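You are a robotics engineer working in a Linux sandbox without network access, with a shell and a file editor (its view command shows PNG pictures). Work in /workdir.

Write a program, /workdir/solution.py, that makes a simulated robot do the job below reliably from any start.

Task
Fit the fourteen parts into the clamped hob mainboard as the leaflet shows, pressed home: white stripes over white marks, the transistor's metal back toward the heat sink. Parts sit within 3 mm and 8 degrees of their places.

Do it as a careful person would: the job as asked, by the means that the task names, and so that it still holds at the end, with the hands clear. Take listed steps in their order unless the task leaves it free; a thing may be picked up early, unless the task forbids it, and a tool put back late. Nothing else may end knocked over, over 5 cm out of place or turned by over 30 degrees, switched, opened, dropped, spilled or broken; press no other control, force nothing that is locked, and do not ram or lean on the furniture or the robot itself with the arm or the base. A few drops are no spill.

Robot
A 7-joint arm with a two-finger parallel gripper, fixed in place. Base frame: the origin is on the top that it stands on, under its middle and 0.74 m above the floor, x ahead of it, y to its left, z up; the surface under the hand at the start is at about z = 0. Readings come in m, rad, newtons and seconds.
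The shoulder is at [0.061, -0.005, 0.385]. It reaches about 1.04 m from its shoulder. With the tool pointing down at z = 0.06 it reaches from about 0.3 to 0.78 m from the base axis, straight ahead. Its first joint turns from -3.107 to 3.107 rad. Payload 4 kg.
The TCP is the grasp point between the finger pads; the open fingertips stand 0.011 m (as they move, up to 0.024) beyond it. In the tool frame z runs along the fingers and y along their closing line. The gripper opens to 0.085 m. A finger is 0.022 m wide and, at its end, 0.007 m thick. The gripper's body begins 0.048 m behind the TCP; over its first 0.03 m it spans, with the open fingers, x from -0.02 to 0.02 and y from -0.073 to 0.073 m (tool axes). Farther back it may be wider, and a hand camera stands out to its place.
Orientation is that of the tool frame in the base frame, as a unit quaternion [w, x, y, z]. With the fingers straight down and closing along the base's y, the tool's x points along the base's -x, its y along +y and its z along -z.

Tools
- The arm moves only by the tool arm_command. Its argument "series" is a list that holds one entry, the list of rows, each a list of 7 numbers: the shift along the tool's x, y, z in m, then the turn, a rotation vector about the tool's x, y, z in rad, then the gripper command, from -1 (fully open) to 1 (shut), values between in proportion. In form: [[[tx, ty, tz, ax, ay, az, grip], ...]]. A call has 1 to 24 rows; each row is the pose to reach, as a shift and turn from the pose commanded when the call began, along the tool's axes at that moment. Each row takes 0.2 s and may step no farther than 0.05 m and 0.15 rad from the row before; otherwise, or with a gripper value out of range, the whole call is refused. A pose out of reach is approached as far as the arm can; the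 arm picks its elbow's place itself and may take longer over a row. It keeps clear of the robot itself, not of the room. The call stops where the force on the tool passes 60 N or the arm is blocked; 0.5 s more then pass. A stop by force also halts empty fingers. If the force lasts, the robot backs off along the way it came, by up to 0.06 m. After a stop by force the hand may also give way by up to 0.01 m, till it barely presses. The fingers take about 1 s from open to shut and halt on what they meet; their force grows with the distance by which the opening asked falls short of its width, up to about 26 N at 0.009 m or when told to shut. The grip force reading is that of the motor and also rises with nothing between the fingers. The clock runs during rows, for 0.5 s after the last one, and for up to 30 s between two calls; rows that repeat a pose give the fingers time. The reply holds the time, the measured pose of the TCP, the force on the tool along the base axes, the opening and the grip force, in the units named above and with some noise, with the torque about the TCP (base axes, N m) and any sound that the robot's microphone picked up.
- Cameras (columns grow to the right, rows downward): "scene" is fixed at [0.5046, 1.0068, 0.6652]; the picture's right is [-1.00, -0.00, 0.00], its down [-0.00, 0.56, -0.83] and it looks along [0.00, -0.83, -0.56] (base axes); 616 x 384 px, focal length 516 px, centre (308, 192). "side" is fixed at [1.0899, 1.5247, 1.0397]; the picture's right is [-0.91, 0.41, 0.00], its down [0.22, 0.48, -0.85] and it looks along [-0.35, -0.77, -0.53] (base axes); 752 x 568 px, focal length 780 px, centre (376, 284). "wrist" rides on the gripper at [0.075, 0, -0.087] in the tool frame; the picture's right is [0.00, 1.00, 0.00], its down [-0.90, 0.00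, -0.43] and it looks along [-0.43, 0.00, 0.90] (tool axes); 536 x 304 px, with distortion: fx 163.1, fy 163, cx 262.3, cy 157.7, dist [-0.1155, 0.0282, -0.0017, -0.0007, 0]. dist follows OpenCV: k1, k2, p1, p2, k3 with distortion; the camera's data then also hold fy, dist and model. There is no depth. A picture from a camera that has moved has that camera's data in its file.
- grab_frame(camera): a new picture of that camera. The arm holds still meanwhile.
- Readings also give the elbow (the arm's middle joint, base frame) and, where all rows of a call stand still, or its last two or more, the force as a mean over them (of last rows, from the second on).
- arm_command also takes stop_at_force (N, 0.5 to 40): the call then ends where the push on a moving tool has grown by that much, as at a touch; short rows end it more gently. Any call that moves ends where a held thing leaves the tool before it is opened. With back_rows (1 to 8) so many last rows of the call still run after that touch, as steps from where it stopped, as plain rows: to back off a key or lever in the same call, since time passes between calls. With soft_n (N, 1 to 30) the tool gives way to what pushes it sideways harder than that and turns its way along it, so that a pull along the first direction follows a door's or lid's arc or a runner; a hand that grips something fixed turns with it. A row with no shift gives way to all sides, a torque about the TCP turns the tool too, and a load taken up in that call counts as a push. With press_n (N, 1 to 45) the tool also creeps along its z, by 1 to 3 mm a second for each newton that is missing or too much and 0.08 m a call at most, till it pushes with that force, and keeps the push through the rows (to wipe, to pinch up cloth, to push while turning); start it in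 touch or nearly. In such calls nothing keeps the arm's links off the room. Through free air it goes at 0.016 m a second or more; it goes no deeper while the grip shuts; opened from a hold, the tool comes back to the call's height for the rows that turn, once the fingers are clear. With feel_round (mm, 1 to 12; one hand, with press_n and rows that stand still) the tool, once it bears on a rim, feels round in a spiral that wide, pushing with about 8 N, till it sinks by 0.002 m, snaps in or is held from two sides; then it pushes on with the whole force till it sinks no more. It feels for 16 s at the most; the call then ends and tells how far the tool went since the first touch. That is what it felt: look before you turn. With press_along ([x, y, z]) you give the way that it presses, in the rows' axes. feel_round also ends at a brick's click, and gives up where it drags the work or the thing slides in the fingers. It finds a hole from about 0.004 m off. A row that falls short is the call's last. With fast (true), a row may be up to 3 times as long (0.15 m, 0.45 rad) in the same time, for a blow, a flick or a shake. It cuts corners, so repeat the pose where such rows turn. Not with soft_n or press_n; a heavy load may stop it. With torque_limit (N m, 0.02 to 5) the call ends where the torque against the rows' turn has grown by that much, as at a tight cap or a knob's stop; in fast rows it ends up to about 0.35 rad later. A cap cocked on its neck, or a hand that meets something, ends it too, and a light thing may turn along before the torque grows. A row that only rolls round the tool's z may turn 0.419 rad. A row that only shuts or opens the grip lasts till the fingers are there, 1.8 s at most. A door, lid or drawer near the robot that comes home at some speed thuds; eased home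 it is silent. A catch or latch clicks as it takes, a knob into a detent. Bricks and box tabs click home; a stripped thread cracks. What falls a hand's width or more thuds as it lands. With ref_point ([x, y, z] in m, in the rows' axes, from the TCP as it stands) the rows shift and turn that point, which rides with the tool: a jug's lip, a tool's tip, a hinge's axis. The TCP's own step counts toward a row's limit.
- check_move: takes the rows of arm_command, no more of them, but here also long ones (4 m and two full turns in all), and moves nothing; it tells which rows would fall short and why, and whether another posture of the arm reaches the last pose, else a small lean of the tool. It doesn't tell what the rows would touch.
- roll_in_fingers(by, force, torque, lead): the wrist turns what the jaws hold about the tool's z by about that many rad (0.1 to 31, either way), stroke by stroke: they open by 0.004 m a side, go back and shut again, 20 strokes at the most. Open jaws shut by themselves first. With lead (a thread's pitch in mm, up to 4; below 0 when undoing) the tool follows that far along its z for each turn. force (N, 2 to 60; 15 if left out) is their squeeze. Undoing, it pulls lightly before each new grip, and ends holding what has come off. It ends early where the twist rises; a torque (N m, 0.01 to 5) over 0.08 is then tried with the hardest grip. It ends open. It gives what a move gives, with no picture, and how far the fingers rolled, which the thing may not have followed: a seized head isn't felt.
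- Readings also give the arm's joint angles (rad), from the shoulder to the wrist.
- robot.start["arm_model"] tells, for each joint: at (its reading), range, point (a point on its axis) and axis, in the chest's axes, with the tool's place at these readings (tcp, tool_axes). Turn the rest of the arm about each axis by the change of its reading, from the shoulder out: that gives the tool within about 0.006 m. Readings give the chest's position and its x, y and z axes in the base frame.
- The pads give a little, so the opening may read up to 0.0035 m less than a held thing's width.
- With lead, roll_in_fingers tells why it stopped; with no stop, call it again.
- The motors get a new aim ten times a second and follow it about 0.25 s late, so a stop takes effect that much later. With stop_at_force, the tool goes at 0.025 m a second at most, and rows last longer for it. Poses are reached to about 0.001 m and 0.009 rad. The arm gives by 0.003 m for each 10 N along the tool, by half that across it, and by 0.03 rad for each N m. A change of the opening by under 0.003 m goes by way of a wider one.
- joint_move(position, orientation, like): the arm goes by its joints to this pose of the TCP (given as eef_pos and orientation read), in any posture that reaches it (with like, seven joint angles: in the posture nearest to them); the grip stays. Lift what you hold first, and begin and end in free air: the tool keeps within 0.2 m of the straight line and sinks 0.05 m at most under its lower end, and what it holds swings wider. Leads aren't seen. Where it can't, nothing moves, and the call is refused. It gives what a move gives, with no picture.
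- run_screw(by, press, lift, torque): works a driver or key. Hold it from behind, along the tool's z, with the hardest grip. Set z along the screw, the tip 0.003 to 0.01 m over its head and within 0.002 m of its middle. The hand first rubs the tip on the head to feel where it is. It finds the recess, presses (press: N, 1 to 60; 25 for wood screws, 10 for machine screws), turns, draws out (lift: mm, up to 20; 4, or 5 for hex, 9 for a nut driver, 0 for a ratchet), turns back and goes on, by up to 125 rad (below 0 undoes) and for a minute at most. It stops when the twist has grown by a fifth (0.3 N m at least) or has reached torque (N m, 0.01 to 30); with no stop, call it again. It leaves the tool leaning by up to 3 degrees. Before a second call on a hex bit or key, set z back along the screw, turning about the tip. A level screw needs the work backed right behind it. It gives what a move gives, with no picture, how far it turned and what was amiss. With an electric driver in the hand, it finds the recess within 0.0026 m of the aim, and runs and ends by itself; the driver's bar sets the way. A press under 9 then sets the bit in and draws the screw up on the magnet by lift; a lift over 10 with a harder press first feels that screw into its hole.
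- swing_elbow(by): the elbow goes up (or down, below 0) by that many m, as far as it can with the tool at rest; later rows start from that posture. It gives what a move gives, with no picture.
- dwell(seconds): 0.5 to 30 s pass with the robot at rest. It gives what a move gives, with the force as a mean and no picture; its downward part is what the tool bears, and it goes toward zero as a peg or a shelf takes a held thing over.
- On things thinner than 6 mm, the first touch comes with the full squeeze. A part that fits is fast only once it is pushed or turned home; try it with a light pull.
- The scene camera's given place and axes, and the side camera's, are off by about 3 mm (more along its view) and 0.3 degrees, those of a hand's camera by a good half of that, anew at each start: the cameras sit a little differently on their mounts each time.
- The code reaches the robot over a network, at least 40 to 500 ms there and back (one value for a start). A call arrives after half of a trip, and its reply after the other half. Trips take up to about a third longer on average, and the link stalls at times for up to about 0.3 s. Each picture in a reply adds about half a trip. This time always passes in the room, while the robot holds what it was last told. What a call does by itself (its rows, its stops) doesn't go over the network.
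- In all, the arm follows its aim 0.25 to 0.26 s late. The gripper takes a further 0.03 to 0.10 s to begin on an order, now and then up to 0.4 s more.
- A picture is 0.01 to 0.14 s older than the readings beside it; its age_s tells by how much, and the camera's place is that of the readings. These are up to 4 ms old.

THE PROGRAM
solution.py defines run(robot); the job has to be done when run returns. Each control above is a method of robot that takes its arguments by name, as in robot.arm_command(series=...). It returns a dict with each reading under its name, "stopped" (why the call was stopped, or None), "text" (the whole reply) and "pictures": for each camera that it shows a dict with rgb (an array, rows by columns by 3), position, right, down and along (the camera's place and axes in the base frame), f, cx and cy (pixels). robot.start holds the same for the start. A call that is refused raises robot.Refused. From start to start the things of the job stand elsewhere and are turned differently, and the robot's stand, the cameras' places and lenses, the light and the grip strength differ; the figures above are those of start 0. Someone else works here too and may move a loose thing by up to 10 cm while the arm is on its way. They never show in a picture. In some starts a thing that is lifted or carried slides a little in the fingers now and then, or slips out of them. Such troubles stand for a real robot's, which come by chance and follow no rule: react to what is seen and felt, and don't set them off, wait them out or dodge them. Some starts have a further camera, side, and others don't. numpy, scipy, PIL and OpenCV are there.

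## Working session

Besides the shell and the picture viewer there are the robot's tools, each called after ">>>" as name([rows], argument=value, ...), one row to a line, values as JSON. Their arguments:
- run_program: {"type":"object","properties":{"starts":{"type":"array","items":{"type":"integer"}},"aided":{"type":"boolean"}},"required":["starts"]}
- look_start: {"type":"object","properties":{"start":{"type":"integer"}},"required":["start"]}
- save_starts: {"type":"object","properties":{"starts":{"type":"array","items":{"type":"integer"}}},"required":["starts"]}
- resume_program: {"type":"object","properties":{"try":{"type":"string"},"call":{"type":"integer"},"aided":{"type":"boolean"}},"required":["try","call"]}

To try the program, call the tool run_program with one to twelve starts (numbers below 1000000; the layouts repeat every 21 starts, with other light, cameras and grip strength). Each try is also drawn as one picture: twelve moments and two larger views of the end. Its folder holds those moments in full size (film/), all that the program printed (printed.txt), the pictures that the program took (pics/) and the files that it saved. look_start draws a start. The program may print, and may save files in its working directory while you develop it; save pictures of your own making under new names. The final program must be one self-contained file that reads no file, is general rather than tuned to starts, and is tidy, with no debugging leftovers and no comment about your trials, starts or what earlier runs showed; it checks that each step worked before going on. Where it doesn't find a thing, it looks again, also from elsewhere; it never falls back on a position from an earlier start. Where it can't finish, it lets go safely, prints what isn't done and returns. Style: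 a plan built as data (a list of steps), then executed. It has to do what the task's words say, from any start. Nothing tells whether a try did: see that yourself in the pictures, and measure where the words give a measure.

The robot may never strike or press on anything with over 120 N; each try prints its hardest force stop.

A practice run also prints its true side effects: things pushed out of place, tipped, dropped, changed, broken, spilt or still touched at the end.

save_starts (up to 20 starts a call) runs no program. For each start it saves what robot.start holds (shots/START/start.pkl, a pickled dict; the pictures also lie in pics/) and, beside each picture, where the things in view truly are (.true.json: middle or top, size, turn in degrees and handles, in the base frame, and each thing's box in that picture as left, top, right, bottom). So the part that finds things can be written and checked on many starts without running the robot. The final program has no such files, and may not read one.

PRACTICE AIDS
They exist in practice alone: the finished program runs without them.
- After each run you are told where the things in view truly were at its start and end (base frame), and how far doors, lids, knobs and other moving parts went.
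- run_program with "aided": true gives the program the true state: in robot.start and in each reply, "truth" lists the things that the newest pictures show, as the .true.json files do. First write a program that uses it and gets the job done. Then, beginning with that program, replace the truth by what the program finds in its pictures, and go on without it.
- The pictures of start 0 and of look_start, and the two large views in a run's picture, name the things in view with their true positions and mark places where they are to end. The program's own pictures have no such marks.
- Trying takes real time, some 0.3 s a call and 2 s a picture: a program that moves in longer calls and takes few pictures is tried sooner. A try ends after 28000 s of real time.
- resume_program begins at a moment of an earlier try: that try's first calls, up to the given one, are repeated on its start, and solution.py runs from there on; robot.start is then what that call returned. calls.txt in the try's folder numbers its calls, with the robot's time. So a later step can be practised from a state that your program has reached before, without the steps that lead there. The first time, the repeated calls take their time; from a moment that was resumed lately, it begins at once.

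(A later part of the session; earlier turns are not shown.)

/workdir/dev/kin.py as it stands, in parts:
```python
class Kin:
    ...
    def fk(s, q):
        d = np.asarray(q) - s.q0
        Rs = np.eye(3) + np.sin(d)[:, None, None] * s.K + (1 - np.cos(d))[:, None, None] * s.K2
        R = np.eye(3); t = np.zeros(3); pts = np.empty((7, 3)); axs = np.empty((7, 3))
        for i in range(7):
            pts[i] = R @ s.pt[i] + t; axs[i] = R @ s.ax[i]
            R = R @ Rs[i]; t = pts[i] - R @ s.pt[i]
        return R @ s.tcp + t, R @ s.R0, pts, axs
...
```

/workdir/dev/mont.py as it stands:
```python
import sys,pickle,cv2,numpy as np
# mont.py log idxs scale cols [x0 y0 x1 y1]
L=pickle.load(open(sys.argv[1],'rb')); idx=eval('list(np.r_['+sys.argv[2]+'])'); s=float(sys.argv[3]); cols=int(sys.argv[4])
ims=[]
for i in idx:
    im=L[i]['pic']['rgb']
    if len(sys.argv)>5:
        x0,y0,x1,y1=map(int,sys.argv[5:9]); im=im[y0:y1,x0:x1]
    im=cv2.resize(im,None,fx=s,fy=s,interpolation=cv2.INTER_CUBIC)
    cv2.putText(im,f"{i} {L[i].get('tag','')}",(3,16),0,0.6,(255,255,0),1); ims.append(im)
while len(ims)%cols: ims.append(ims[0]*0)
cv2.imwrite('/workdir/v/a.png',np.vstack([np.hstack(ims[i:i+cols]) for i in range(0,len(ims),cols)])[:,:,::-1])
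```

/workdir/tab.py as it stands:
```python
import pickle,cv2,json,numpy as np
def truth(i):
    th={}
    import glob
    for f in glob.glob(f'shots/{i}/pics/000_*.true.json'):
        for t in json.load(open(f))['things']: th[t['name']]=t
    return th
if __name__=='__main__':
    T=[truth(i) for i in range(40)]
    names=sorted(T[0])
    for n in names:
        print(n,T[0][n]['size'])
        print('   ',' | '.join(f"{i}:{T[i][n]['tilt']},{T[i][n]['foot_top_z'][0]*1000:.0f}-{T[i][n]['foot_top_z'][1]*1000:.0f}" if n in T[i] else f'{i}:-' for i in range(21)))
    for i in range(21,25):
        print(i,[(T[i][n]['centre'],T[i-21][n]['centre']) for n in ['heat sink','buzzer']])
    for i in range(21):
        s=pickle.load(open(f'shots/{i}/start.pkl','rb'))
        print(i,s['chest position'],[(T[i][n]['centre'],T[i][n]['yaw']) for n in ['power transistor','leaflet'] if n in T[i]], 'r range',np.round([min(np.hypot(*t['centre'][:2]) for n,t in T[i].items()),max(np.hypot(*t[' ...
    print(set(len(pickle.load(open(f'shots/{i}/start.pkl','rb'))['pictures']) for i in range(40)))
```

View /workdir/v/b.png

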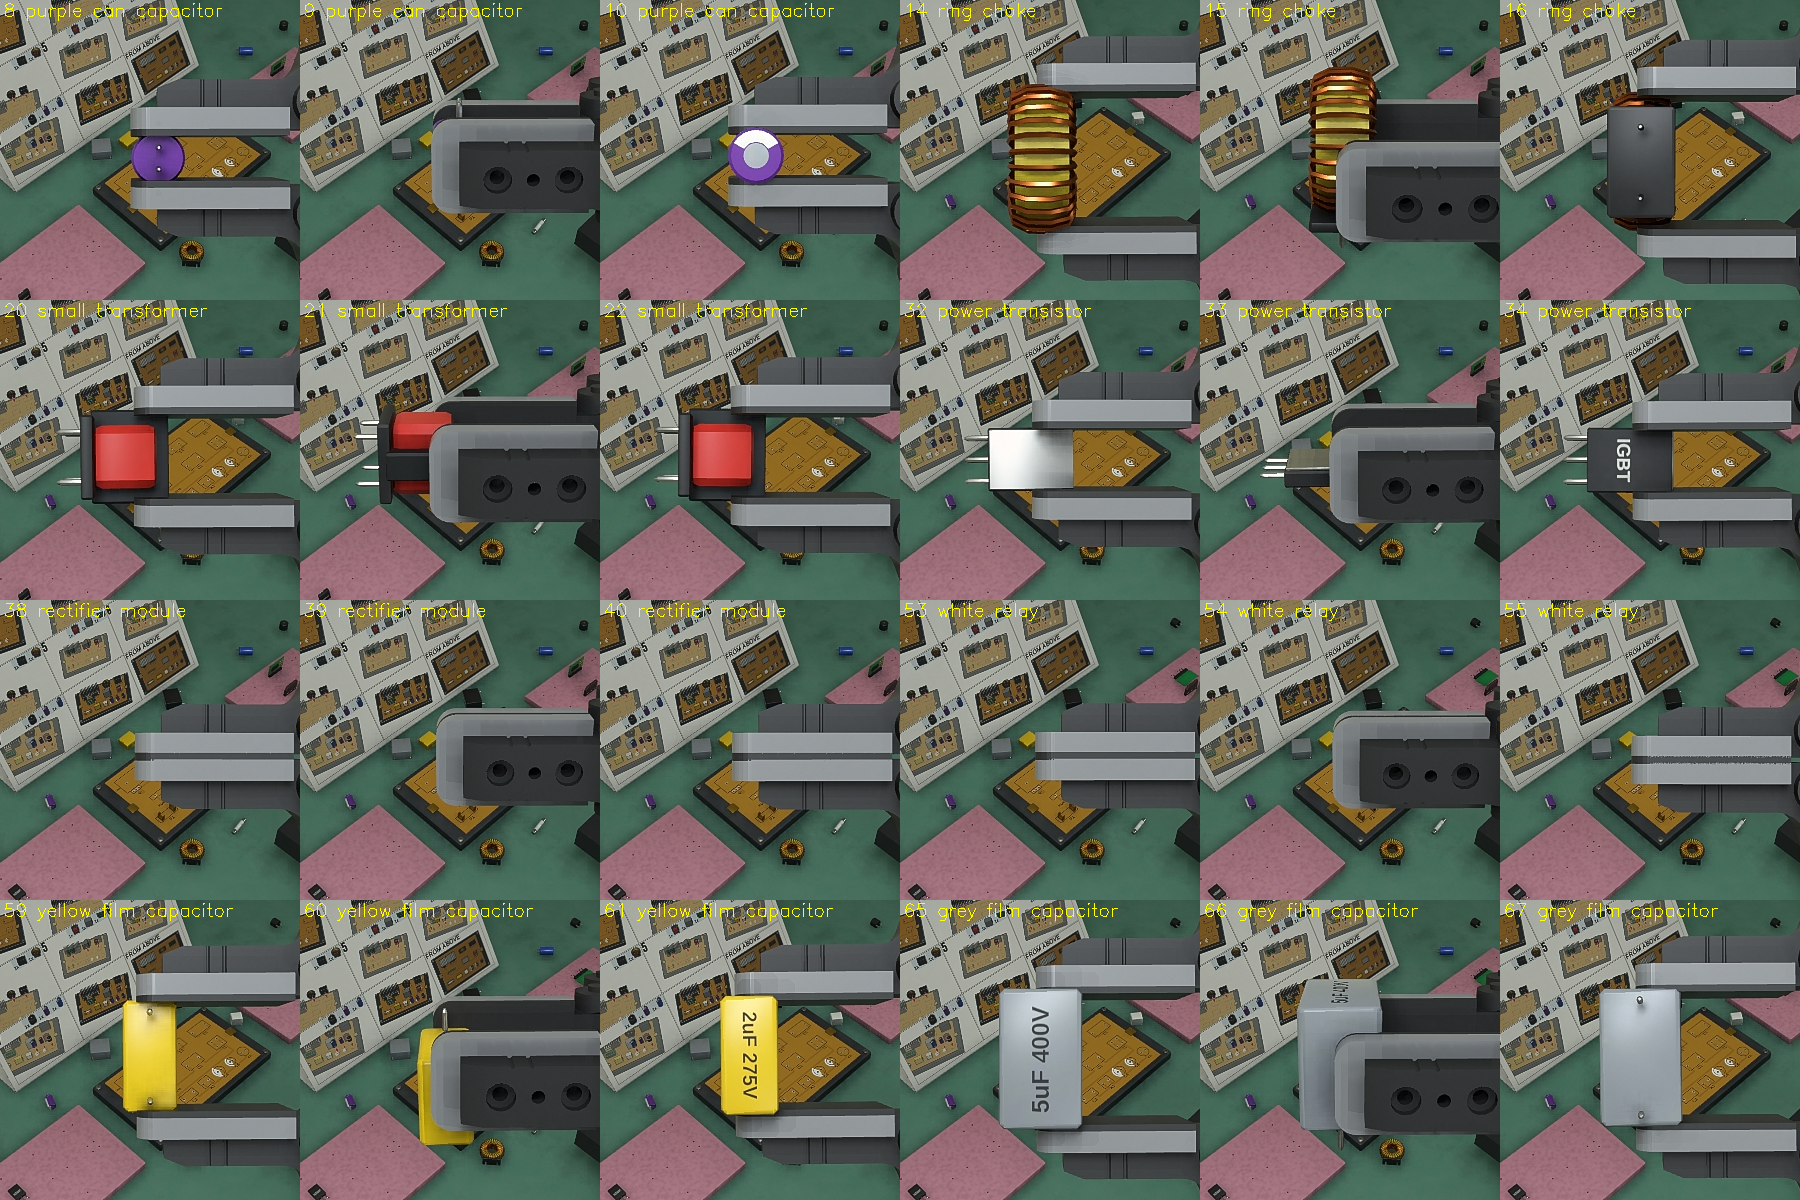

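```bash
cd /workdir; python -c "
from tab import truth
for n,t in truth(0).items(): print(t)
print(truth(10)['black film capacitor'])
import pickle,numpy as np
for i in range(0,40,2):
    s=pickle.load(open(f'shots/{i}/start.pkl','rb')); c=s['pictures']['scene']; w=s['pictures']['wrist']
    print(i,np.round(c['position'],2),round(c['f']),np.round(np.linalg.norm(np.array(c['position'])-s['chest position']),2),w['rgb'].shape,round(w['f']),np.round(s['chest position'],3),np.round(s['eef_pos'],2),np.round(s['joint angles'],1))
"; python dev/mont.py runs/004_start0/log.pkl 5,6,7,8 1.7 2
```

```text
{'name': 'heat sink', 'centre': [0.75, 0.443, 0.019], 'size': [0.08, 0.028, 0.038], 'yaw': -2.0, 'tilt': 0, 'foot_top_z': [0.0, 0.038], 'box': [133, 312, 190, 340]}
{'name': 'power transistor', 'centre': [0.759, 0.297, 0.022], 'size': [0.016, 0.005, 0.027], 'yaw': -135.0, 'tilt': 0, 'foot_top_z': [0.008, 0.035], 'box': [172, 256, 182, 270]}
{'name': 'rectifier module', 'centre': [0.315, -0.071, 0.021], 'size': [0.03, 0.005, 0.026], 'yaw': -117.0, 'tilt': 0, 'foot_top_z': [0.008, 0.034], 'box': [390, 154, 397, 167]}
{'name': 'ring choke', 'centre': [0.38, 0.096, 0.008], 'size': [0.033, 0.016, 0.042], 'yaw': 129.0, 'tilt': 90, 'foot_top_z': [0.0, 0.016], 'box': [363, 199, 382, 214]}
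{'name': 'black film capacitor', 'centre': [0.691, 0.064, 0.009], 'size': [0.036, 0.017, 0.034], 'yaw': -149.0, 'tilt': 90, 'foot_top_z': [0.0, 0.017], 'box': [222, 191, 242, 207]}
{'name': 'control card', 'centre': [0.35, -0.112, 0.025], 'size': [0.04, 0.006, 0.034], 'yaw': -117.0, 'tilt': 0, 'foot_top_z': [0.008, 0.042], 'box': [373, 142, 381, 159]}
{'name': 'grey film capacitor', 'centre': [0.552, 0.288, 0.01], 'size': [0.032, 0.019, 0.036], 'yaw': 153.0, 'tilt': 90, 'foot_top_z': [0.0, 0.019], 'box': [279, 255, 302, 276]}
{'name': 'small transformer', 'centre': [0.611, -0.029, 0.014], 'size': [0.021, 0.019, 0.027], 'yaw': -173.0, 'tilt': 0, 'foot_top_z': [0.0, 0.027], 'box': [265, 168, 275, 180]}
{'name': 'ceramic fuse', 'centre': [0.352, -0.276, 0.003], 'size': [0.032, 0.006, 0.006], 'yaw': 44.0, 'tilt': 0, 'foot_top_z': [0.0, 0.006]}
{'name': 'yellow film capacitor', 'centre': [0.75, 0.113, 0.007], 'size': [0.027, 0.013, 0.028], 'yaw': 43.0, 'tilt': 90, 'foot_top_z': [0.0, 0.013], 'box': [192, 205, 209, 218]}
{'name': 'white relay', 'centre': [0.461, -0.117, 0.008], 'size': [0.019, 0.016, 0.022], 'yaw': -28.0, 'tilt': 90, 'foot_top_z': [0.0, 0.016], 'box': [328, 152, 337, 161]}
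{'name': 'blue can capacitor', 'centre': [0.654, -0.007, 0.007], 'size': [0.015, 0.015, 0.031], 'yaw': 160.0, 'tilt': 90, 'foot_top_z': [0.0, 0.015], 'box': [247, 175, 257, 186]}
{'name': 'purple can capacitor', 'centre': [0.642, 0.364, 0.006], 'size': [0.012, 0.012, 0.027], 'yaw': 105.0, 'tilt': 90, 'foot_top_z': [0.0, 0.012], 'box': [228, 293, 243, 302]}
{'name': 'buzzer', 'centre': [0.525, -0.108, 0.01], 'size': [0.016, 0.016, 0.02], 'yaw': 159.0, 'tilt': 0, 'foot_top_z': [0.0, 0.02], 'box': [303, 153, 310, 162]}
{'name': 'leaflet', 'centre': [0.728, -0.115, 0.133], 'size': [0.42, 0.193, 0.265], 'yaw': -134.0, 'tilt': 0, 'foot_top_z': [0.0, 0.265], 'box': [117, 32, 312, 211]}
{'name': 'pink parts block', 'centre': [0.313, -0.076, 0.012], 'size': [0.19, 0.146, 0.024], 'yaw': -117.0, 'tilt': 0, 'foot_top_z': [0.0, 0.025], 'box': [351, 141, 434, 195]}
{'name': 'black film capacitor', 'centre': [0.532, -0.071, 0.014], 'size': [0.036, 0.017, 0.034], 'yaw': 62.0, 'tilt': 39, 'foot_top_z': [-0.005, 0.032], 'box': [236, 153, 252, 173]}
0 [0.5  1.01 0.67] 516 1.16 (304, 536, 3) 163 [-0.     0.     0.385] [ 0.53 -0.16  0.36] [ 0.1  0.6  0.8  1.4 -0.4  1.3 -2.5]
2 [-0.38 -0.04  0.85] 406 0.61 (304, 536, 3) 163 [0.    0.    0.385] [ 0.56 -0.08  0.27] [ 0.3  0.7  0.8  1.5 -0.5  1.2 -2.6]
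4 [0.8  0.27 0.81] 528 0.94 (304, 536, 3) 163 [-0.     0.     0.385] [ 0.47 -0.27  0.34] [-0.3  0.5  0.4  1.4 -0.2  1.2 -2.4]
6 [-0.59 -0.06  0.66] 434 0.66 (304, 536, 3) 163 [-0.     0.     0.385] [ 0.24 -0.35  0.28] [-1.   0.3  0.1  1.9 -0.   0.9 -2. ]
8 [1.12 0.59 1.26] 528 1.54 (304, 536, 3) 163 [-0.     0.     0.385] [0.47 0.32 0.26] [ 0.5  0.6 -0.2  1.4  0.1  1.1  2.4]
10 [0.71 0.85 0.68] 504 1.15 (304, 536, 3) 163 [-0.    -0.     0.385] [ 0.5  -0.22  0.29] [-0.1  0.6  0.5  1.6 -0.3  1.1 -2.4]
12 [1.02 0.04 0.81] 528 1.1 (304, 536, 3) 163 [-0.    -0.     0.385] [ 0.33 -0.33  0.33] [-0.8  0.4  0.1  1.7 -0.   1.1 -2.2]
14 [0.6  0.21 0.97] 472 0.86 (304, 536, 3) 163 [-0.    -0.     0.385] [ 0.46 -0.3   0.35] [-0.4  0.5  0.3  1.4 -0.2  1.3 -2.4]
16 [0.3  0.96 0.74] 528 1.07 (304, 536, 3) 163 [-0.     0.     0.385] [0.44 0.18 0.27] [ 0.   0.5 -0.6  1.8  0.3  1.   2.4]
18 [0.68 0.21 0.9 ] 388 0.88 (304, 536, 3) 163 [-0.     0.     0.385] [ 0.2  -0.41  0.35] [-1.2  0.3  0.1  1.6 -0.   1.2 -1.9]
20 [0.53 0.86 0.75] 474 1.07 (304, 536, 3) 163 [-0.     0.     0.385] [0.44 0.09 0.36] [-0.6  0.5 -1.2  1.7  0.5  1.3  2.4]
22 [0.93 0.2  0.68] 494 1.0 (304, 536, 3) 163 [-0.     0.     0.385] [ 0.38 -0.39  0.27] [-0.8  0.6  0.1  1.5 -0.1  1.1 -2.2]
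24 [0.6  0.74 0.93] 516 1.1 (304, 536, 3) 163 [ 0.    -0.     0.385] [0.54 0.04 0.32] [-0.5  0.7 -1.   1.5  0.6  1.3  2.6]
26 [0.48 0.79 0.93] 528 1.07 (304, 536, 3) 163 [ 0.    -0.     0.385] [ 0.54 -0.05  0.33] [ 0.4  0.6  0.8  1.5 -0.4  1.3 -2.7]
28 [0.82 0.12 0.82] 528 0.93 (304, 536, 3) 163 [-0.    -0.     0.385] [ 0.22 -0.39  0.25] [-1.1  0.4  0.1  1.8 -0.   0.8 -1.9]
30 [0.66 0.78 0.73] 528 1.08 (304, 536, 3) 163 [0.    0.    0.385] [0.54 0.2  0.26] [ 0.   0.7 -0.6  1.4  0.4  1.1  2.4]
32 [ 0.32 -0.41  0.81] 385 0.67 (304, 536, 3) 163 [ 0.    -0.     0.385] [0.27 0.47 0.26] [ 1.1  0.6 -0.1  1.5  0.1  1.   1.9]
34 [0.71 0.81 0.62] 482 1.1 (304, 536, 3) 163 [-0.     0.     0.385] [0.24 0.38 0.26] [ 1.   0.4 -0.1  1.8  0.1  0.9  2. ]
36 [0.78 0.38 0.69] 507 0.92 (304, 536, 3) 163 [-0.     0.     0.385] [ 0.52 -0.17  0.35] [ 0.1  0.5  0.7  1.5 -0.4  1.3 -2.5]
38 [0.73 0.04 0.72] 473 0.8 (304, 536, 3) 163 [ 0.    -0.     0.385] [ 0.05 -0.46  0.35] [-1.5  0.4  0.1  1.5 -0.   1.2 -1.5]
```

View /workdir/v/a.png

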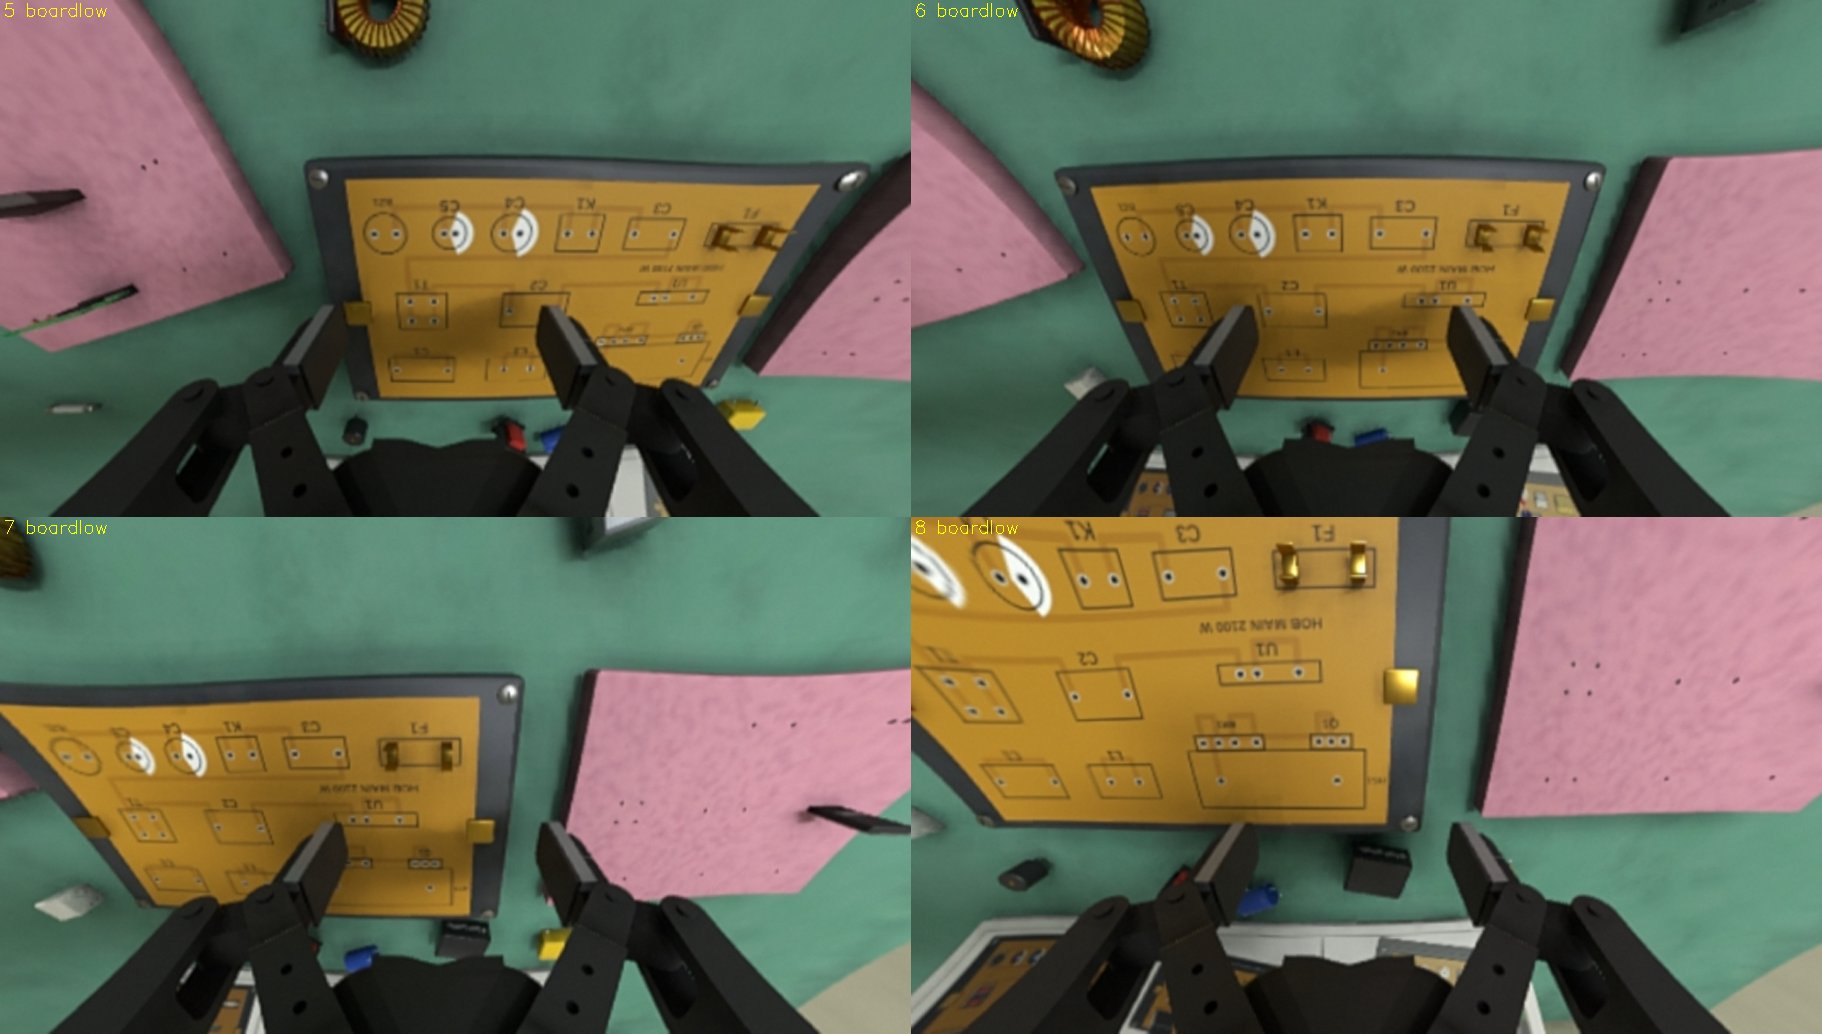

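```bash
cd /workdir; python -c "
import pickle,numpy as np
np.set_printoptions(precision=4,suppress=True,linewidth=160)
exec(open('dev/base.py').read()); exec(open('dev/kin.py').read())
s=pickle.load(open('shots/0/start.pkl','rb')); K=Kin(s)
p,R,pts,axs=K.fk(np.zeros(7)); print(p,R,pts,axs,K.lim,sep='\n')
print(s.keys()); print(s['pictures']['wrist'].keys())
"; head -c 2500 runs/006_start0/calls.txt; grep -n "fall short" -A3 runs/006_start0/printed.txt | head -c 2500; python dev/mont.py runs/005_start17/log.pkl 36,37,42,43,45,46,48,49,51,52,69,70 3 4 188 110 338 230
```

```text
[0.0598 0.0015 1.4294]
[[-1.      0.0001 -0.0001]
 [-0.0001 -1.      0.    ]
 [-0.0001  0.      1.    ]]
[[ 0.0599  0.0001  0.2565]
 [ 0.0599 -0.0052  0.3848]
 [ 0.0599 -0.0117  0.5951]
 [ 0.0598 -0.0053  0.8056]
 [ 0.0599  0.001   1.0141]
 [ 0.0598  0.0013  1.1199]
 [ 0.0598  0.0015  1.2874]]
[[ 0.      0.      1.    ]
 [-0.0001  1.      0.    ]
 [ 0.0001  0.0001 -1.    ]
 [-0.0001  1.      0.    ]
 [ 0.0001  0.     -1.    ]
 [ 0.      1.      0.    ]
 [ 0.0001 -0.     -1.    ]]
[[-3.0543  3.0543]
 [-2.1991  2.1991]
 [-3.0543  3.0543]
 [ 0.0349  2.5307]
 [-3.0543  3.0543]
 [-2.042   2.042 ]
 [-3.0543  3.0543]]
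dict_keys(['stopped', 'text', 'time', 'eef_pos', 'orientation', 'force', 'wrist_torque', 'width', 'grasp_force', 'joint angles', 'elbow', 'chest position', 'chest axes', 'pictures', 'arm_model'])
dict_keys(['position', 'right', 'down', 'along', 'f', 'cx', 'cy', 'fy', 'dist', 'model', 'age_s', 'rgb'])
1 1.1 s arm_command
2 9.3 s joint_move
3 9.7 s grab_frame
4 12.6 s arm_command
5 13.0 s grab_frame
6 16.8 s arm_command
7 17.2 s grab_frame
8 21.0 s arm_command
9 21.4 s grab_frame
10 25.8 s arm_command
11 26.1 s grab_frame
12 29.5 s arm_command
13 30.6 s arm_command
14 31.7 s arm_command
15 32.7 s arm_command
16 35.6 s dwell
17 36.7 s arm_command
18 37.8 s arm_command
19 39.0 s arm_command
20 40.0 s arm_command
21 41.0 s arm_command
22 42.1 s arm_command
23 43.2 s arm_command
24 44.3 s arm_command
25 45.4 s arm_command
26 46.4 s arm_command
27 47.5 s arm_command
28 48.6 s arm_command
29 49.6 s arm_command
30 50.8 s arm_command
31 52.1 s arm_command
32 54.8 s arm_command
33 56.1 s dwell
34 57.7 s arm_command
35 59.3 s arm_command
36 60.5 s arm_command
37 63.0 s arm_command
38 64.4 s dwell
39 65.8 s arm_command
40 67.4 s arm_command
41 68.7 s arm_command
42 69.0 s check_move
43 70.2 s swing_elbow
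84:{'stopped': None, 'text': 'would fall short: row 3 (row 3: joint 7 at its end (1 is at the shoulder); short by 0.267 m and 0.0 rad; no clear posture reaches the last pose from here)', 'would fall short': 'row 3 (row 3: joint 7 at its end (1 is at the shoulder); short by 0.267 m and 0.0 rad; no clear posture reaches the last pose from here)', 'pictures': {}}
85-time: 70.2
86-eef_pos: [0.538, 0.0683, 0.0799]
87-orientation: [0.0, 0.95, -0.313, 0.001]
```

View /workdir/v/a.png

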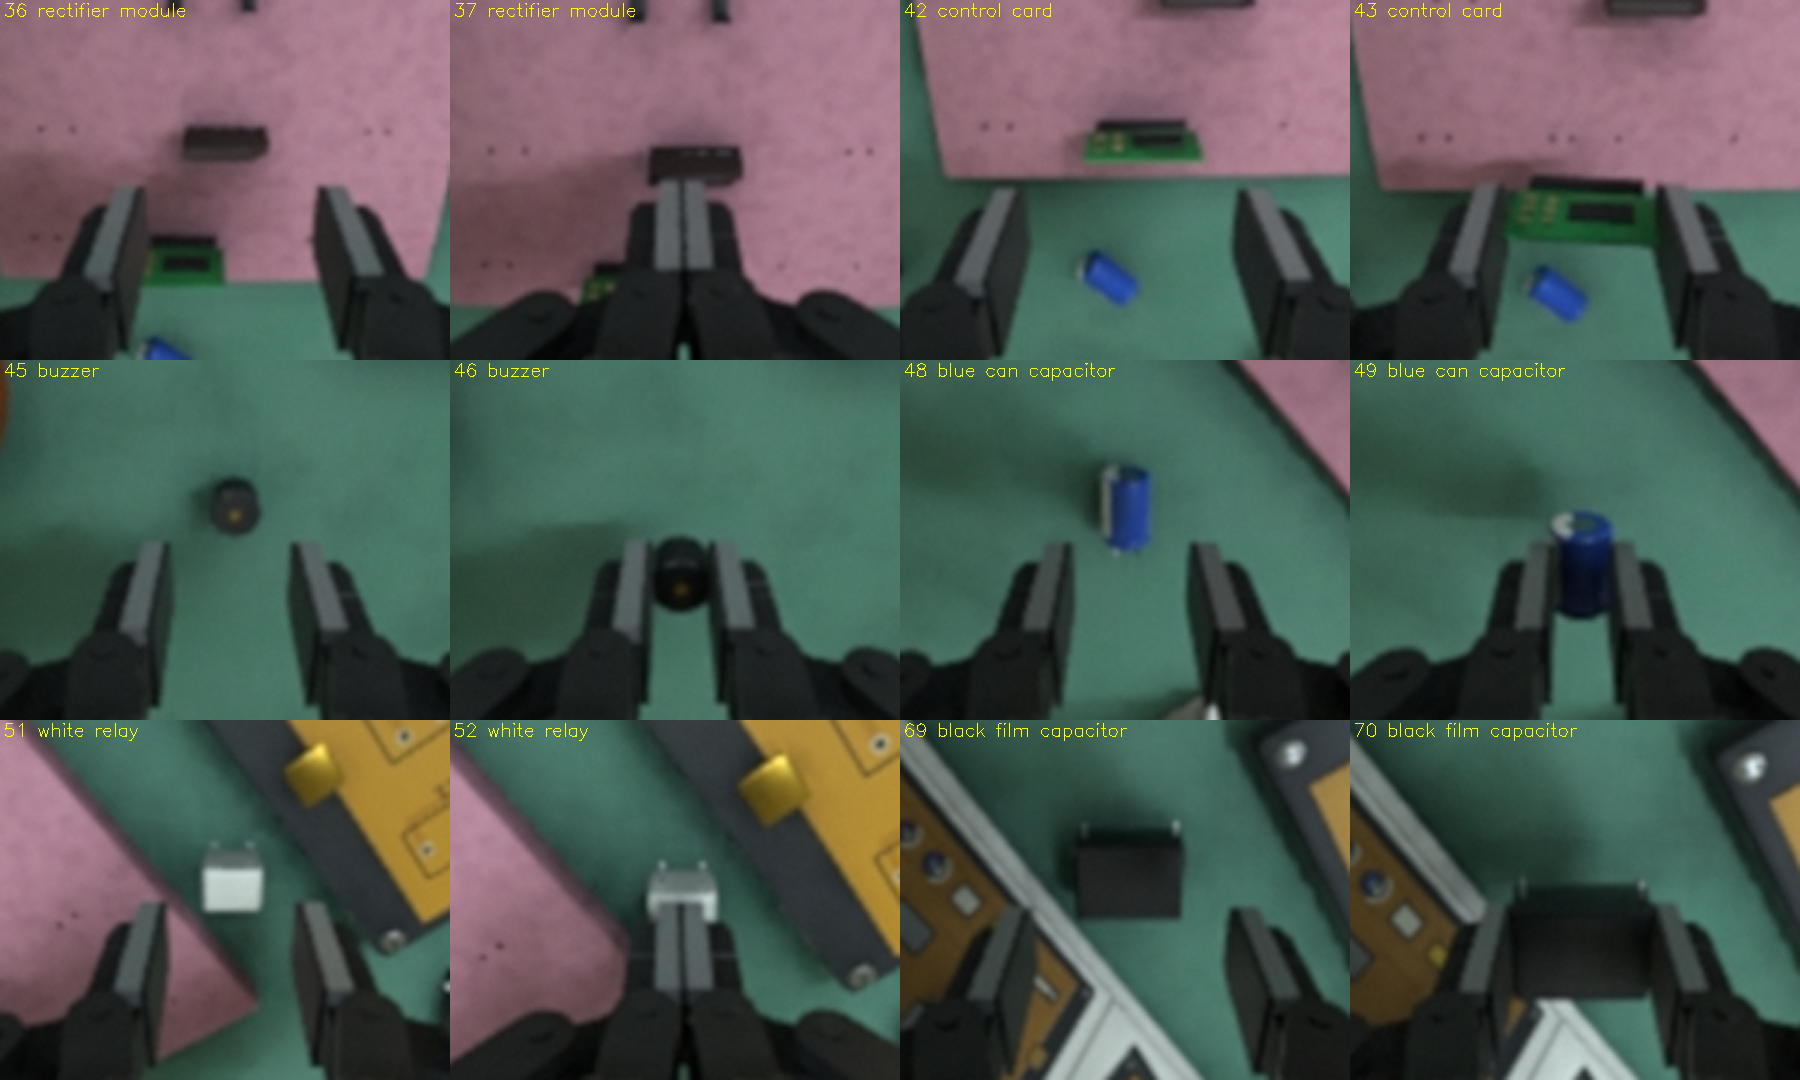

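```bash
cd /workdir; for s in 0 10; do grep -E "^(arrive|zero|dwell|\(|above|push)" runs/006_start$s/printed.txt | cut -c1-110; echo; done
```

```text
arrive 29.5 [ 0.9085 -0.325  -0.2945] [-1.2616 -3.7949  5.351 ] [-0.2, -0.1, 0.1]
zero 30.6 [ 1.3085 -0.325  -0.8945] [ 1.2666 -2.5282  5.351 ] [0.4, 0.0, 0.5]
zero 31.7 [ 1.3085 -0.325  -0.7945] [ 1.2666 -2.5282  5.351 ] [0.4, -0.2, -0.2]
zero 32.7 [ 1.3085 -0.325  -0.7945] [ 1.2666 -2.5282  5.351 ] [-0.6, 0.9, 0.0]
dwell 35.6 [ 1.3085 -0.325  -0.7945] [ 1.2666 -2.5282  5.351 ] [0.0, 0.5, 1.1]
(0.3, 0, 0) 36.7 [ 1.0085 -0.325  -0.7945] [ 1.2666 -2.5282  5.351 ] [-0.6, -0.7, 1.1]
(0.3, 0, 0) 37.8 [ 0.7085 -0.325  -0.7945] [ 1.2666 -2.5282  5.351 ] [-0.5, 0.6, 0.1]
(0.3, 0, 0) 39.0 [ 1.4085 -0.325  -0.8945] [ 1.2666 -2.5282  5.351 ] [-0.9, -0.4, -0.1]
(0.3, 0, 0) 40.0 [ 1.2085 -0.325  -0.7945] [ 1.2666 -2.5282  5.351 ] [-0.3, 0.3, -0.2]
(0, -0.5, 0) 41.0 [ 1.2085  0.175  -0.7945] [ 1.2666 -2.5282  5.351 ] [0.2, -0.1, 1.0]
(0, -0.5, 0) 42.1 [ 1.1085  0.675  -0.7945] [ 1.2666 -2.5282  5.351 ] [0.4, -0.5, -0.6]
(0, -0.5, 0) 43.2 [ 1.1085  0.175  -0.9945] [ 1.2666 -2.5282  5.351 ] [0.2, -0.7, -0.6]
(0, 0, -2) 44.3 [ 1.1085  0.275  -1.0945] [ 1.2666 -2.5282  5.351 ] [0.4, -0.7, 0.1]
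(0, 0, -2) 45.4 [ 1.2085  0.275  -0.0945] [ 1.2666 -2.5282  5.351 ] [-0.6, 0.0, 0.2]
(0, 0, -2) 46.4 [ 1.1085  0.275  -0.5945] [ 1.2666 -2.5282  5.351 ] [0.4, 0.3, 0.7]
(10, 0, 0) 47.5 [ 0.9085 -0.925   0.2055] [ 1.2666 -2.5282  5.351 ] [0.7, -0.8, 0.6]
(0, 0, 0) 48.6 [ 0.7085 -0.725   0.1055] [ 1.2666 -2.5282  5.351 ] [1.0, -0.3, -0.5]
(0, 10, 0) 49.6 [ 1.0085 -1.025   0.3055] [ 1.2666 -2.5282  5.351 ] [0.4, 1.1, 0.5]
(0, 0, 0) 50.8 [ 1.1085 -1.125   0.3055] [ 1.2666 -2.5282  5.351 ] [-0.1, 0.1, 0.1]
above 52.1 [ 0.7085 -0.525  -1.4945] [ 1.2674 -2.5298  2.8246] [0.0, -0.7, -0.7]
dwell 56.1 [0.2 0.  0. ] [0. 0. 0.] [0.6, 0.1, 0.2]
push2 57.7 [0.2 0.  2. ] [0. 0. 0.] [-0.8, -0.7, 4.4]
push4 59.3 [0.2 0.  4. ] [0.6257 1.8991 0.002 ] [-3.3, -0.4, 10.5]
above 60.5 [-0.4915 -0.025  -1.2945] [-1.8991  0.6257 -0.002 ] [1.0, 0.8, -0.5]
dwell 64.4 [0. 0. 0.] [0. 0. 0.] [0.8, -0.1, 0.3]
push2 65.8 [0. 0. 2.] [2.5248 1.2734 0.002 ] [-1.1, -0.2, 4.3]
push4 67.4 [0. 0. 4.] [4.4239 0.6477 0.004 ] [-2.2, 0.0, 8.2]

arrive 26.2 [ 0.7544  1.1149 -0.9768] [-0.     -0.      1.9314] [-1.0, -0.8, 0.6]
zero 27.0 [ 0.8544  1.2149 -0.6768] [ 1.2658 -2.5297  1.9314] [0.8, 0.1, -0.6]
zero 27.9 [ 0.8544  1.2149 -0.6768] [ 1.2658 -2.5297  1.9314] [-0.2, -0.1, -0.3]
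zero 28.6 [ 0.8544  1.2149 -0.6768] [ 1.2658 -2.5297  1.9314] [0.4, 0.8, -0.3]
dwell 31.3 [ 0.8544  1.2149 -0.6768] [ 1.2658 -2.5297  1.9314] [-0.2, -0.7, -0.1]
(0.3, 0, 0) 32.1 [ 0.9544 -0.2851 -0.5768] [ 1.2658 -2.5297  1.9314] [-0.7, 0.6, 0.3]
(0.3, 0, 0) 32.9 [ 0.5544 -0.2851 -0.7768] [ 1.2658 -2.5297  1.9314] [0.4, -0.4, -0.3]
(0.3, 0, 0) 33.7 [ 0.3544 -0.2851 -0.6768] [ 1.2658 -2.5297  1.9314] [-0.4, -0.5, -0.1]
(0.3, 0, 0) 34.5 [0.6544 0.9149 0.4232] [ 1.2658 -2.5297  1.9314] [-0.1, 0.3, -0.9]
(0, -0.5, 0) 35.4 [0.3544 0.2149 0.3232] [ 1.8977 -0.6319  1.9314] [0.1, 0.0, -0.5]
(0, -0.5, 0) 36.2 [-0.2456 -0.0851  0.3232] [ 1.2658 -2.5297  1.9314] [-0.2, -0.1, 0.6]
(0, -0.5, 0) 37.0 [-0.1456  0.4149  0.5232] [ 1.2658 -2.5297  1.9314] [0.0, 0.6, 0.1]
(0, 0, -2) 37.8 [0.0544 0.5149 0.2232] [ 1.8977 -0.6319  1.9314] [0.3, 0.0, 0.9]
(0, 0, -2) 38.6 [0.2544 0.5149 0.1232] [ 1.8977 -0.6319  1.9314] [0.0, -0.3, 0.4]
(0, 0, -2) 39.4 [ 0.8544  0.6149 -0.6768] [ 1.2658 -2.5297  1.9314] [0.4, -0.1, 1.1]
(10, 0, 0) 40.2 [ 0.1544  0.4149 -0.4768] [-0.     -0.      1.9314] [-0.3, -0.1, -0.1]
(0, 0, 0) 41.0 [ 0.2544  0.4149 -0.1768] [ 1.2658 -2.5297  1.9314] [0.3, -1.3, -0.2]
(0, 10, 0) 41.8 [-0.0456  0.5149 -0.2768] [-0.6319 -1.8977  1.9314] [-0.6, -0.4, -1.7]
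(0, 0, 0) 42.7 [-0.0456  0.6149 -0.2768] [ 1.2658 -2.5297  1.9314] [0.7, -1.2, 0.2]
above 43.7 [ 0.6544  0.8149 -0.0768] [ 1.2658 -2.5297  1.9314] [-1.3, 0.2, -0.5]
dwell 47.0 [ 0.2 -0.1  0. ] [ 1.8983 -0.6301 -0.    ] [-0.3, -0.5, 0.3]
push2 48.2 [ 0.3 -0.1  2. ] [ 1.8983 -0.6301 -0.    ] [-1.3, -0.5, 4.5]
push4 49.4 [ 0.3 -0.1  4. ] [0. 0. 0.] [-2.3, -0.2, 8.4]
above 50.4 [-0.8456 -1.1851  0.2232] [ 1.8983 -0.6301 -0.    ] [-0.6, -0.9, -0.2]
dwell 54.0 [ 0.1 -0.1  0. ] [ 1.2682 -2.5284  0.    ] [-0.8, -0.7, 0.5]
push2 55.2 [0.1 0.  2. ] [ 1.8983 -0.6301 -0.    ] [-2.0, -1.0, 4.7]
push4 56.5 [0.2 0.  4. ] [ 1.8983 -0.6301 -0.    ] [-1.9, -1.1, 7.2]
```

```bash
mkdir -p /workdir/src && cd /workdir/src && cat > a_geom.py <<'EOF'
import itertools
from dataclasses import dataclass, field

import cv2
import numpy as np
from scipy.optimize import least_squares, linear_sum_assignment
from scipy.spatial.transform import Rotation

MM = 0.001
DEG = np.pi / 180
X, Y, Z = np.eye(3)


# ---------------------------------------------------------------- geometry

def unit(v):
    return np.asarray(v, float) / (np.linalg.norm(v) + 1e-12)


def turn(vector):
    return cv2.Rodrigues(np.asarray(vector, float))[0]


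def turn_vector(R):
    return Rotation.from_matrix(R).as_rotvec()


def wrap(angle):
    return (angle + np.pi) % (2 * np.pi) - np.pi


def frame(R=None, at=(0, 0, 0)):
    T = np.eye(4)
    T[:3, 3] = at
    if R is not None:
        T[:3, :3] = R
    return T


def inverse(T):
    return frame(T[:3, :3].T, -T[:3, :3].T @ T[:3, 3])


def apply(T, points):
    return np.asarray(points) @ T[:3, :3].T + T[:3, 3]


def shifted(T, by):
    return frame(T[:3, :3], T[:3, 3] + by)


def turned(T, vector, about):
    R = turn(vector)
    return frame(R @ T[:3, :3], about + R @ (T[:3, 3] - about))


def gap(A, B):
    """Distance and angle between two poses."""
    return np.linalg.norm(A[:3, 3] - B[:3, 3]), np.linalg.norm(turn_vector(A[:3, :3].T @ B[:3, :3]))


def between(A, B, s):
    R = A[:3, :3] @ turn(s * turn_vector(A[:3, :3].T @ B[:3, :3]))
    return frame(R, A[:3, 3] + s * (B[:3, 3] - A[:3, 3]))


def swing(a, b):
    """The smallest rotation that takes direction a to direction b."""
    axis = np.cross(a, b)
    return turn(unit(axis) * np.arctan2(np.linalg.norm(axis), np.dot(a, b)))


def lattice(*axes):
    return np.array(list(itertools.product(*axes)), float)


def box_skin(low, high, step):
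    """Points on the surface of a box."""
    points = lattice(*[np.linspace(a, b, int(np.ceil((b - a) / step)) + 1) for a, b in zip(low, high)])
    return points[(np.isclose(points, low) | np.isclose(points, high)).any(1)]


def tube_skin(radius, heights, count=14):
    angles = np.arange(count) * 2 * np.pi / count
    return np.array([[radius * np.cos(a), radius * np.sin(a), z] for z in heights for a in angles])

EOF
cat > c_arm.py <<'EOF'

# ---------------------------------------------------------------- the arm

STROKE = 0.085
DOWNWARD = np.diag([1.0, -1.0, -1.0])


def fingertip(width):
    """How far the fingertips stand beyond the TCP at this opening."""
    link = 0.05715
    return 0.011 + link * (np.sqrt(1 - (width / 2 / link - 0.1045) ** 2) - 0.769)


class Kinematics:
    def __init__(self, start):
        model, chest = start['arm_model'], np.array(start['chest position'])
        self.zero, self.limits = np.array(model['at']), np.array(model['range'])
        self.points = np.array(model['point']) + chest
        self.axes = np.array([unit(axis) for axis in model['axis']])
        self.tool = frame(Rotation.from_matrix(np.array(model['tool_axes']).T).as_matrix(), model['tcp'] + chest)
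        self.skew = np.array([np.cross(np.eye(3), axis) for axis in self.axes])
        tool, points, _ = self.forward(np.zeros(7))
        self.shoulder = np.array([*points[0, :2], points[1, 2]])
        self.upper, self.lower, self.hand = np.diff([*points[[1, 3, 5], 2], tool[2, 3]])

    def forward(self, joints):
        delta = (np.asarray(joints) - self.zero)[:, None, None]
        turns = np.eye(3) + np.sin(delta) * self.skew + (1 - np.cos(delta)) * self.skew @ self.skew
        R, t, points, axes = np.eye(3), np.zeros(3), np.empty((7, 3)), np.empty((7, 3))
        for i in range(7):
            points[i], axes[i] = R @ self.points[i] + t, R @ self.axes[i]
            R = R @ turns[i]
            t = points[i] - R @ self.points[i]
        return frame(R, t) @ self.tool, points, axes

    def margin(self, joints):
        return np.minimum(joints - self.limits[:, 0], self.limits[:, 1] - joints).min(-1)

    def postures(self, T):
        """Postures with the elbow up that put the tool at T, as (ease, joints), the easiest first."""
        reach = T[:3, 3] - self.hand * T[:3, 2] - self.shoulder
        length = np.linalg.norm(reach)
        if not 0.262 < length < self.upper + self.lower - 0.012 or np.hypot(*reach[:2]) < 0.15:
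            return []
        ahead = reach / length
        up = unit(Z - ahead * ahead[2])
        cosine = (self.upper ** 2 + length ** 2 - self.lower ** 2) / (2 * self.upper * length)
        found = []
        for swivel in (0, 0.35, -0.35, 0.7, -0.7):
            arm = cosine * ahead + np.sqrt(1 - cosine ** 2) * turn(swivel * ahead) @ up
            forearm = (reach - self.upper * arm) / self.lower
            j1, j2 = np.arctan2(arm[1], arm[0]), np.arccos(arm[2])
            R = turn(j1 * Z) @ turn(j2 * Y)
            x, y, z = R.T @ forearm
            j3, j4 = -np.arctan2(y, x), np.arccos(np.clip(z, -1, 1))
            W = (R @ turn(-j3 * Z) @ turn(j4 * Y)).T @ T[:3, :3] @ np.diag([-1, -1, 1])
            for side in (1, -1):
                j5, j6 = -np.arctan2(side * W[1, 2], side * W[0, 2]), side * np.arccos(np.clip(W[2, 2], -1, 1))
                j7 = -np.arctan2(side * W[2, 1], -side * W[2, 0])
                joints = np.array([j1, j2, j3, j4, j5, j6, j7])
                room = self.margin(joints)
                if room > 0.08 and abs(j5) < 2.1:
                    found.append((min(room, 0.5) - 0.3 * abs(swivel) - 0.03 * abs(j5), joints))
        return sorted(found, key=lambda item: -item[0])

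    def ease(self, T):
        found = self.postures(T)
        return found[0][0] if found else -np.inf

    def bearing(self, T):
        """A pose as azimuth, radius, height, lean and roll about the arm's column."""
        x, y = T[:2, 3] - self.shoulder[:2]
        azimuth = np.arctan2(y, x)
        R = turn(-azimuth * Z) @ T[:3, :3]
        lean = swing(-Z, R[:, 2])
        level = lean.T @ R
        return np.array([azimuth, np.hypot(x, y), T[2, 3], *turn_vector(lean)[:2], np.arctan2(level[1, 0], level[0, 0])])

    def pose(self, bearing):
        azimuth, radius, height, lean_x, lean_y, roll = bearing
        R = turn(azimuth * Z) @ turn([lean_x, lean_y, 0]) @ turn(roll * Z) @ DOWNWARD
        return frame(R, [*(self.shoulder[:2] + radius * np.array([np.cos(azimuth), np.sin(azimuth)])), height])


class Arm:
    def __init__(self, robot):
        self.robot, self.kinematics, self.grip = robot, Kinematics(robot.start), -1.0
        self.read(robot.start)
        self.aim = self.pose

    def read(self, reply):
        w, x, y, z = reply['orientation']
        self.pose = frame(Rotation.from_quat([x, y, z, w]).as_matrix(), reply['eef_pos'])
        self.joints, self.force = np.array(reply['joint angles']), np.array(reply['force'])
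        self.width, self.stopped, self.reply = reply['width'], reply['stopped'], reply

    def rows(self, poses, grips):
        steps = [inverse(self.aim) @ T for T in poses]
        return [[*map(float, S[:3, 3]), *map(float, turn_vector(S[:3, :3])), float(g)] for S, g in zip(steps, grips)]

    def follow(self, poses, grips=None, **options):
        """Run the tool through these poses; tells whether it got to the last one."""
        grips = [self.grip] * len(poses) if grips is None else grips
        for i in range(0, len(poses), 24):
            batch = poses[i:i + 24]
            self.read(self.robot.arm_command(series=[self.rows(batch, grips[i:i + 24])], **options))
            self.aim, self.grip = batch[-1], grips[i + len(batch) - 1]
            short = 'out of reach' in self.reply['text']
            if self.stopped or short or 'press_n' in options:
                self.aim = self.pose
            if self.stopped or short:
                return False
        return True

    def line(self, start, end, step=0.045, angle=0.14):
        distance, turning = gap(start, end)
        count = max(1, int(np.ceil(max(distance / step, turning / angle))))
        return [between(start, end, (k + 1) / count) for k in range(count)]

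    def move(self, T, step=0.045, rest=1, **options):
        return self.follow(self.line(self.aim, T, step) + [T] * rest, **options)

    def open_to(self, width, wait=0):
        grip = float(np.clip(1 - 2 * width / STROKE, -1, 1))
        self.follow([self.aim] * (1 + wait), [grip] * (1 + wait))

    def settle(self, T, within=0.5 * MM, tries=3):
        """Trim the aim until the measured pose is T."""
        for _ in range(tries):
            miss = T[:3, 3] - self.pose[:3, 3]
            twist = turn_vector(T[:3, :3] @ self.pose[:3, :3].T)
            if np.linalg.norm(miss) < within and np.linalg.norm(twist) < 0.005:
                break
            self.move(frame(turn(twist) @ self.aim[:3, :3], self.aim[:3, 3] + 0.8 * miss))

    def can_follow(self, poses):
        picks = np.unique(np.linspace(0, len(poses) - 1, 24).round().astype(int))
        try:
            reply = self.robot.check_move(series=[self.rows([poses[i] for i in picks], [self.grip] * 24)])
        except self.robot.Refused:
            return False
        return 'joint' not in reply['text'] and 'short by' not in reply['text']

    def jump(self, T, joints):
        x, y, z, w = map(float, Rotation.from_matrix(T[:3, :3]).as_quat())
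        try:
            self.read(self.robot.joint_move(position=T[:3, 3].tolist(), orientation=[w, x, y, z], like=joints.tolist()))
        except self.robot.Refused:
            return False
        self.aim = self.pose
        return not self.stopped

EOF
cd /workdir; cat > dev/t.py <<'EOF'
import pickle
for f in ('a_geom','c_arm'): exec(open(f'src/{f}.py').read())
np.set_printoptions(precision=3,suppress=True,linewidth=160)
s=pickle.load(open('shots/0/start.pkl','rb')); K=Kinematics(s)
print(K.shoulder,K.upper,K.lower,K.hand)
print(K.forward(s['joint angles'])[0], s['eef_pos'])
import time
for b in [(0.3,0.5,0.1,0,0,0),(0.3,0.5,0.1,0,0,1),(0.3,0.5,0.05,0,-1.05,0),(0.3,0.5,0.05,1.05,0,1.57),(0.3,0.5,0.05,0,1.05,3.14),(0.3,0.5,0.05,0,-0.5,2.5)]:
    T=K.pose(b); t=time.time(); P=K.postures(T); t=time.time()-t
    print(b,K.bearing(T),T[:3,0],T[:3,2],len(P),t)
    for e,q in P[:2]: print('   ',round(e,2),q,gap(K.forward(q)[0],T))
EOF
python dev/t.py
```

```text
[0.06  0.    0.385] 0.4207767059221374 0.3143584391814801 0.3094999624228558
[[-1.    -0.     0.     0.529]
 [-0.     1.     0.    -0.163]
 [-0.     0.    -1.     0.356]
 [ 0.     0.     0.     1.   ]] [0.5291, -0.1629, 0.3552]
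(0.3, 0.5, 0.1, 0, 0, 0) [ 0.3  0.5  0.1  0.   0.  -0. ] [0.955 0.296 0.   ] [ 0.  0. -1.] 5 0.0009801387786865234
    0.5 [ 0.3    0.846  0.     1.666 -0.     0.629 -0.   ] (np.float64(0.0014412526088794797), np.float64(0.00012297027717204744))
    0.38 [ 0.022  0.896 -0.454  1.666  0.553  0.711 -0.455] (np.float64(0.005875704688057872), np.float64(0.00012624515579707151))
(0.3, 0.5, 0.1, 0, 0, 1) [0.3 0.5 0.1 0.  0.  1. ] [0.267 0.964 0.   ] [ 0.  0. -1.] 5 0.0009357929229736328
    0.5 [ 0.3    0.846  0.     1.666 -0.     0.629  1.   ] (np.float64(0.001410366131976012), np.float64(0.00012302518993199453))
    0.38 [ 0.022  0.896 -0.454  1.666  0.553  0.711  0.545] (np.float64(0.0058886224193935655), np.float64(0.00012630760431503297))
(0.3, 0.5, 0.05, 0, -1.05, 0) [ 0.3   0.5   0.05 -0.   -1.05 -0.  ] [0.475 0.147 0.867] [ 0.829  0.256 -0.498] 5 0.0008251667022705078
    0.16 [ 0.3    1.391  0.     2.37  -0.    -1.669 -0.   ] (np.float64(0.0014772674286507228), np.float64(0.0001932454580305538))
    0.05 [ 0.038  1.427 -0.277  2.37   0.049 -1.661  0.351] (np.float64(0.003828438127389303), np.float64(0.00018939394081017802))
(0.3, 0.5, 0.05, 1.05, 0, 1.57) [ 0.3   0.5   0.05  1.05 -0.    1.57] [-0.146  0.476  0.867] [-0.256  0.829 -0.498] 7 0.0008294582366943359
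    0.38 [-0.37   1.381 -0.339  1.268 -0.587  1.182  2.491] (np.float64(0.004511551347562276), np.float64(0.00014607379324750892))
    0.35 [-0.193  1.351  0.     1.268 -0.902  1.342  2.673] (np.float64(0.0011948050921726364), np.float64(0.00014168504747332202))
(0.3, 0.5, 0.05, 0, 1.05, 3.14) [0.3  0.5  0.05 0.   1.05 3.14] [-0.476 -0.146  0.867] [-0.829 -0.256 -0.498] 0 1.6450881958007812e-05
(0.3, 0.5, 0.05, 0, -0.5, 2.5) [ 0.3   0.5   0.05 -0.   -0.5   2.5 ] [-0.849  0.364 -0.384] [ 0.458  0.142 -0.878] 4 0.0008513927459716797
    0.37 [ 0.3    0.932  0.     2.166 -0.    -0.456  2.5  ] (np.float64(0.0013801918284673275), np.float64(0.0001499253038623195))
    0.24 [ 0.605  0.985  0.417  2.166  0.535 -0.552  1.808] (np.float64(0.005135197836046763), np.float64(0.00012027967237797493))
```

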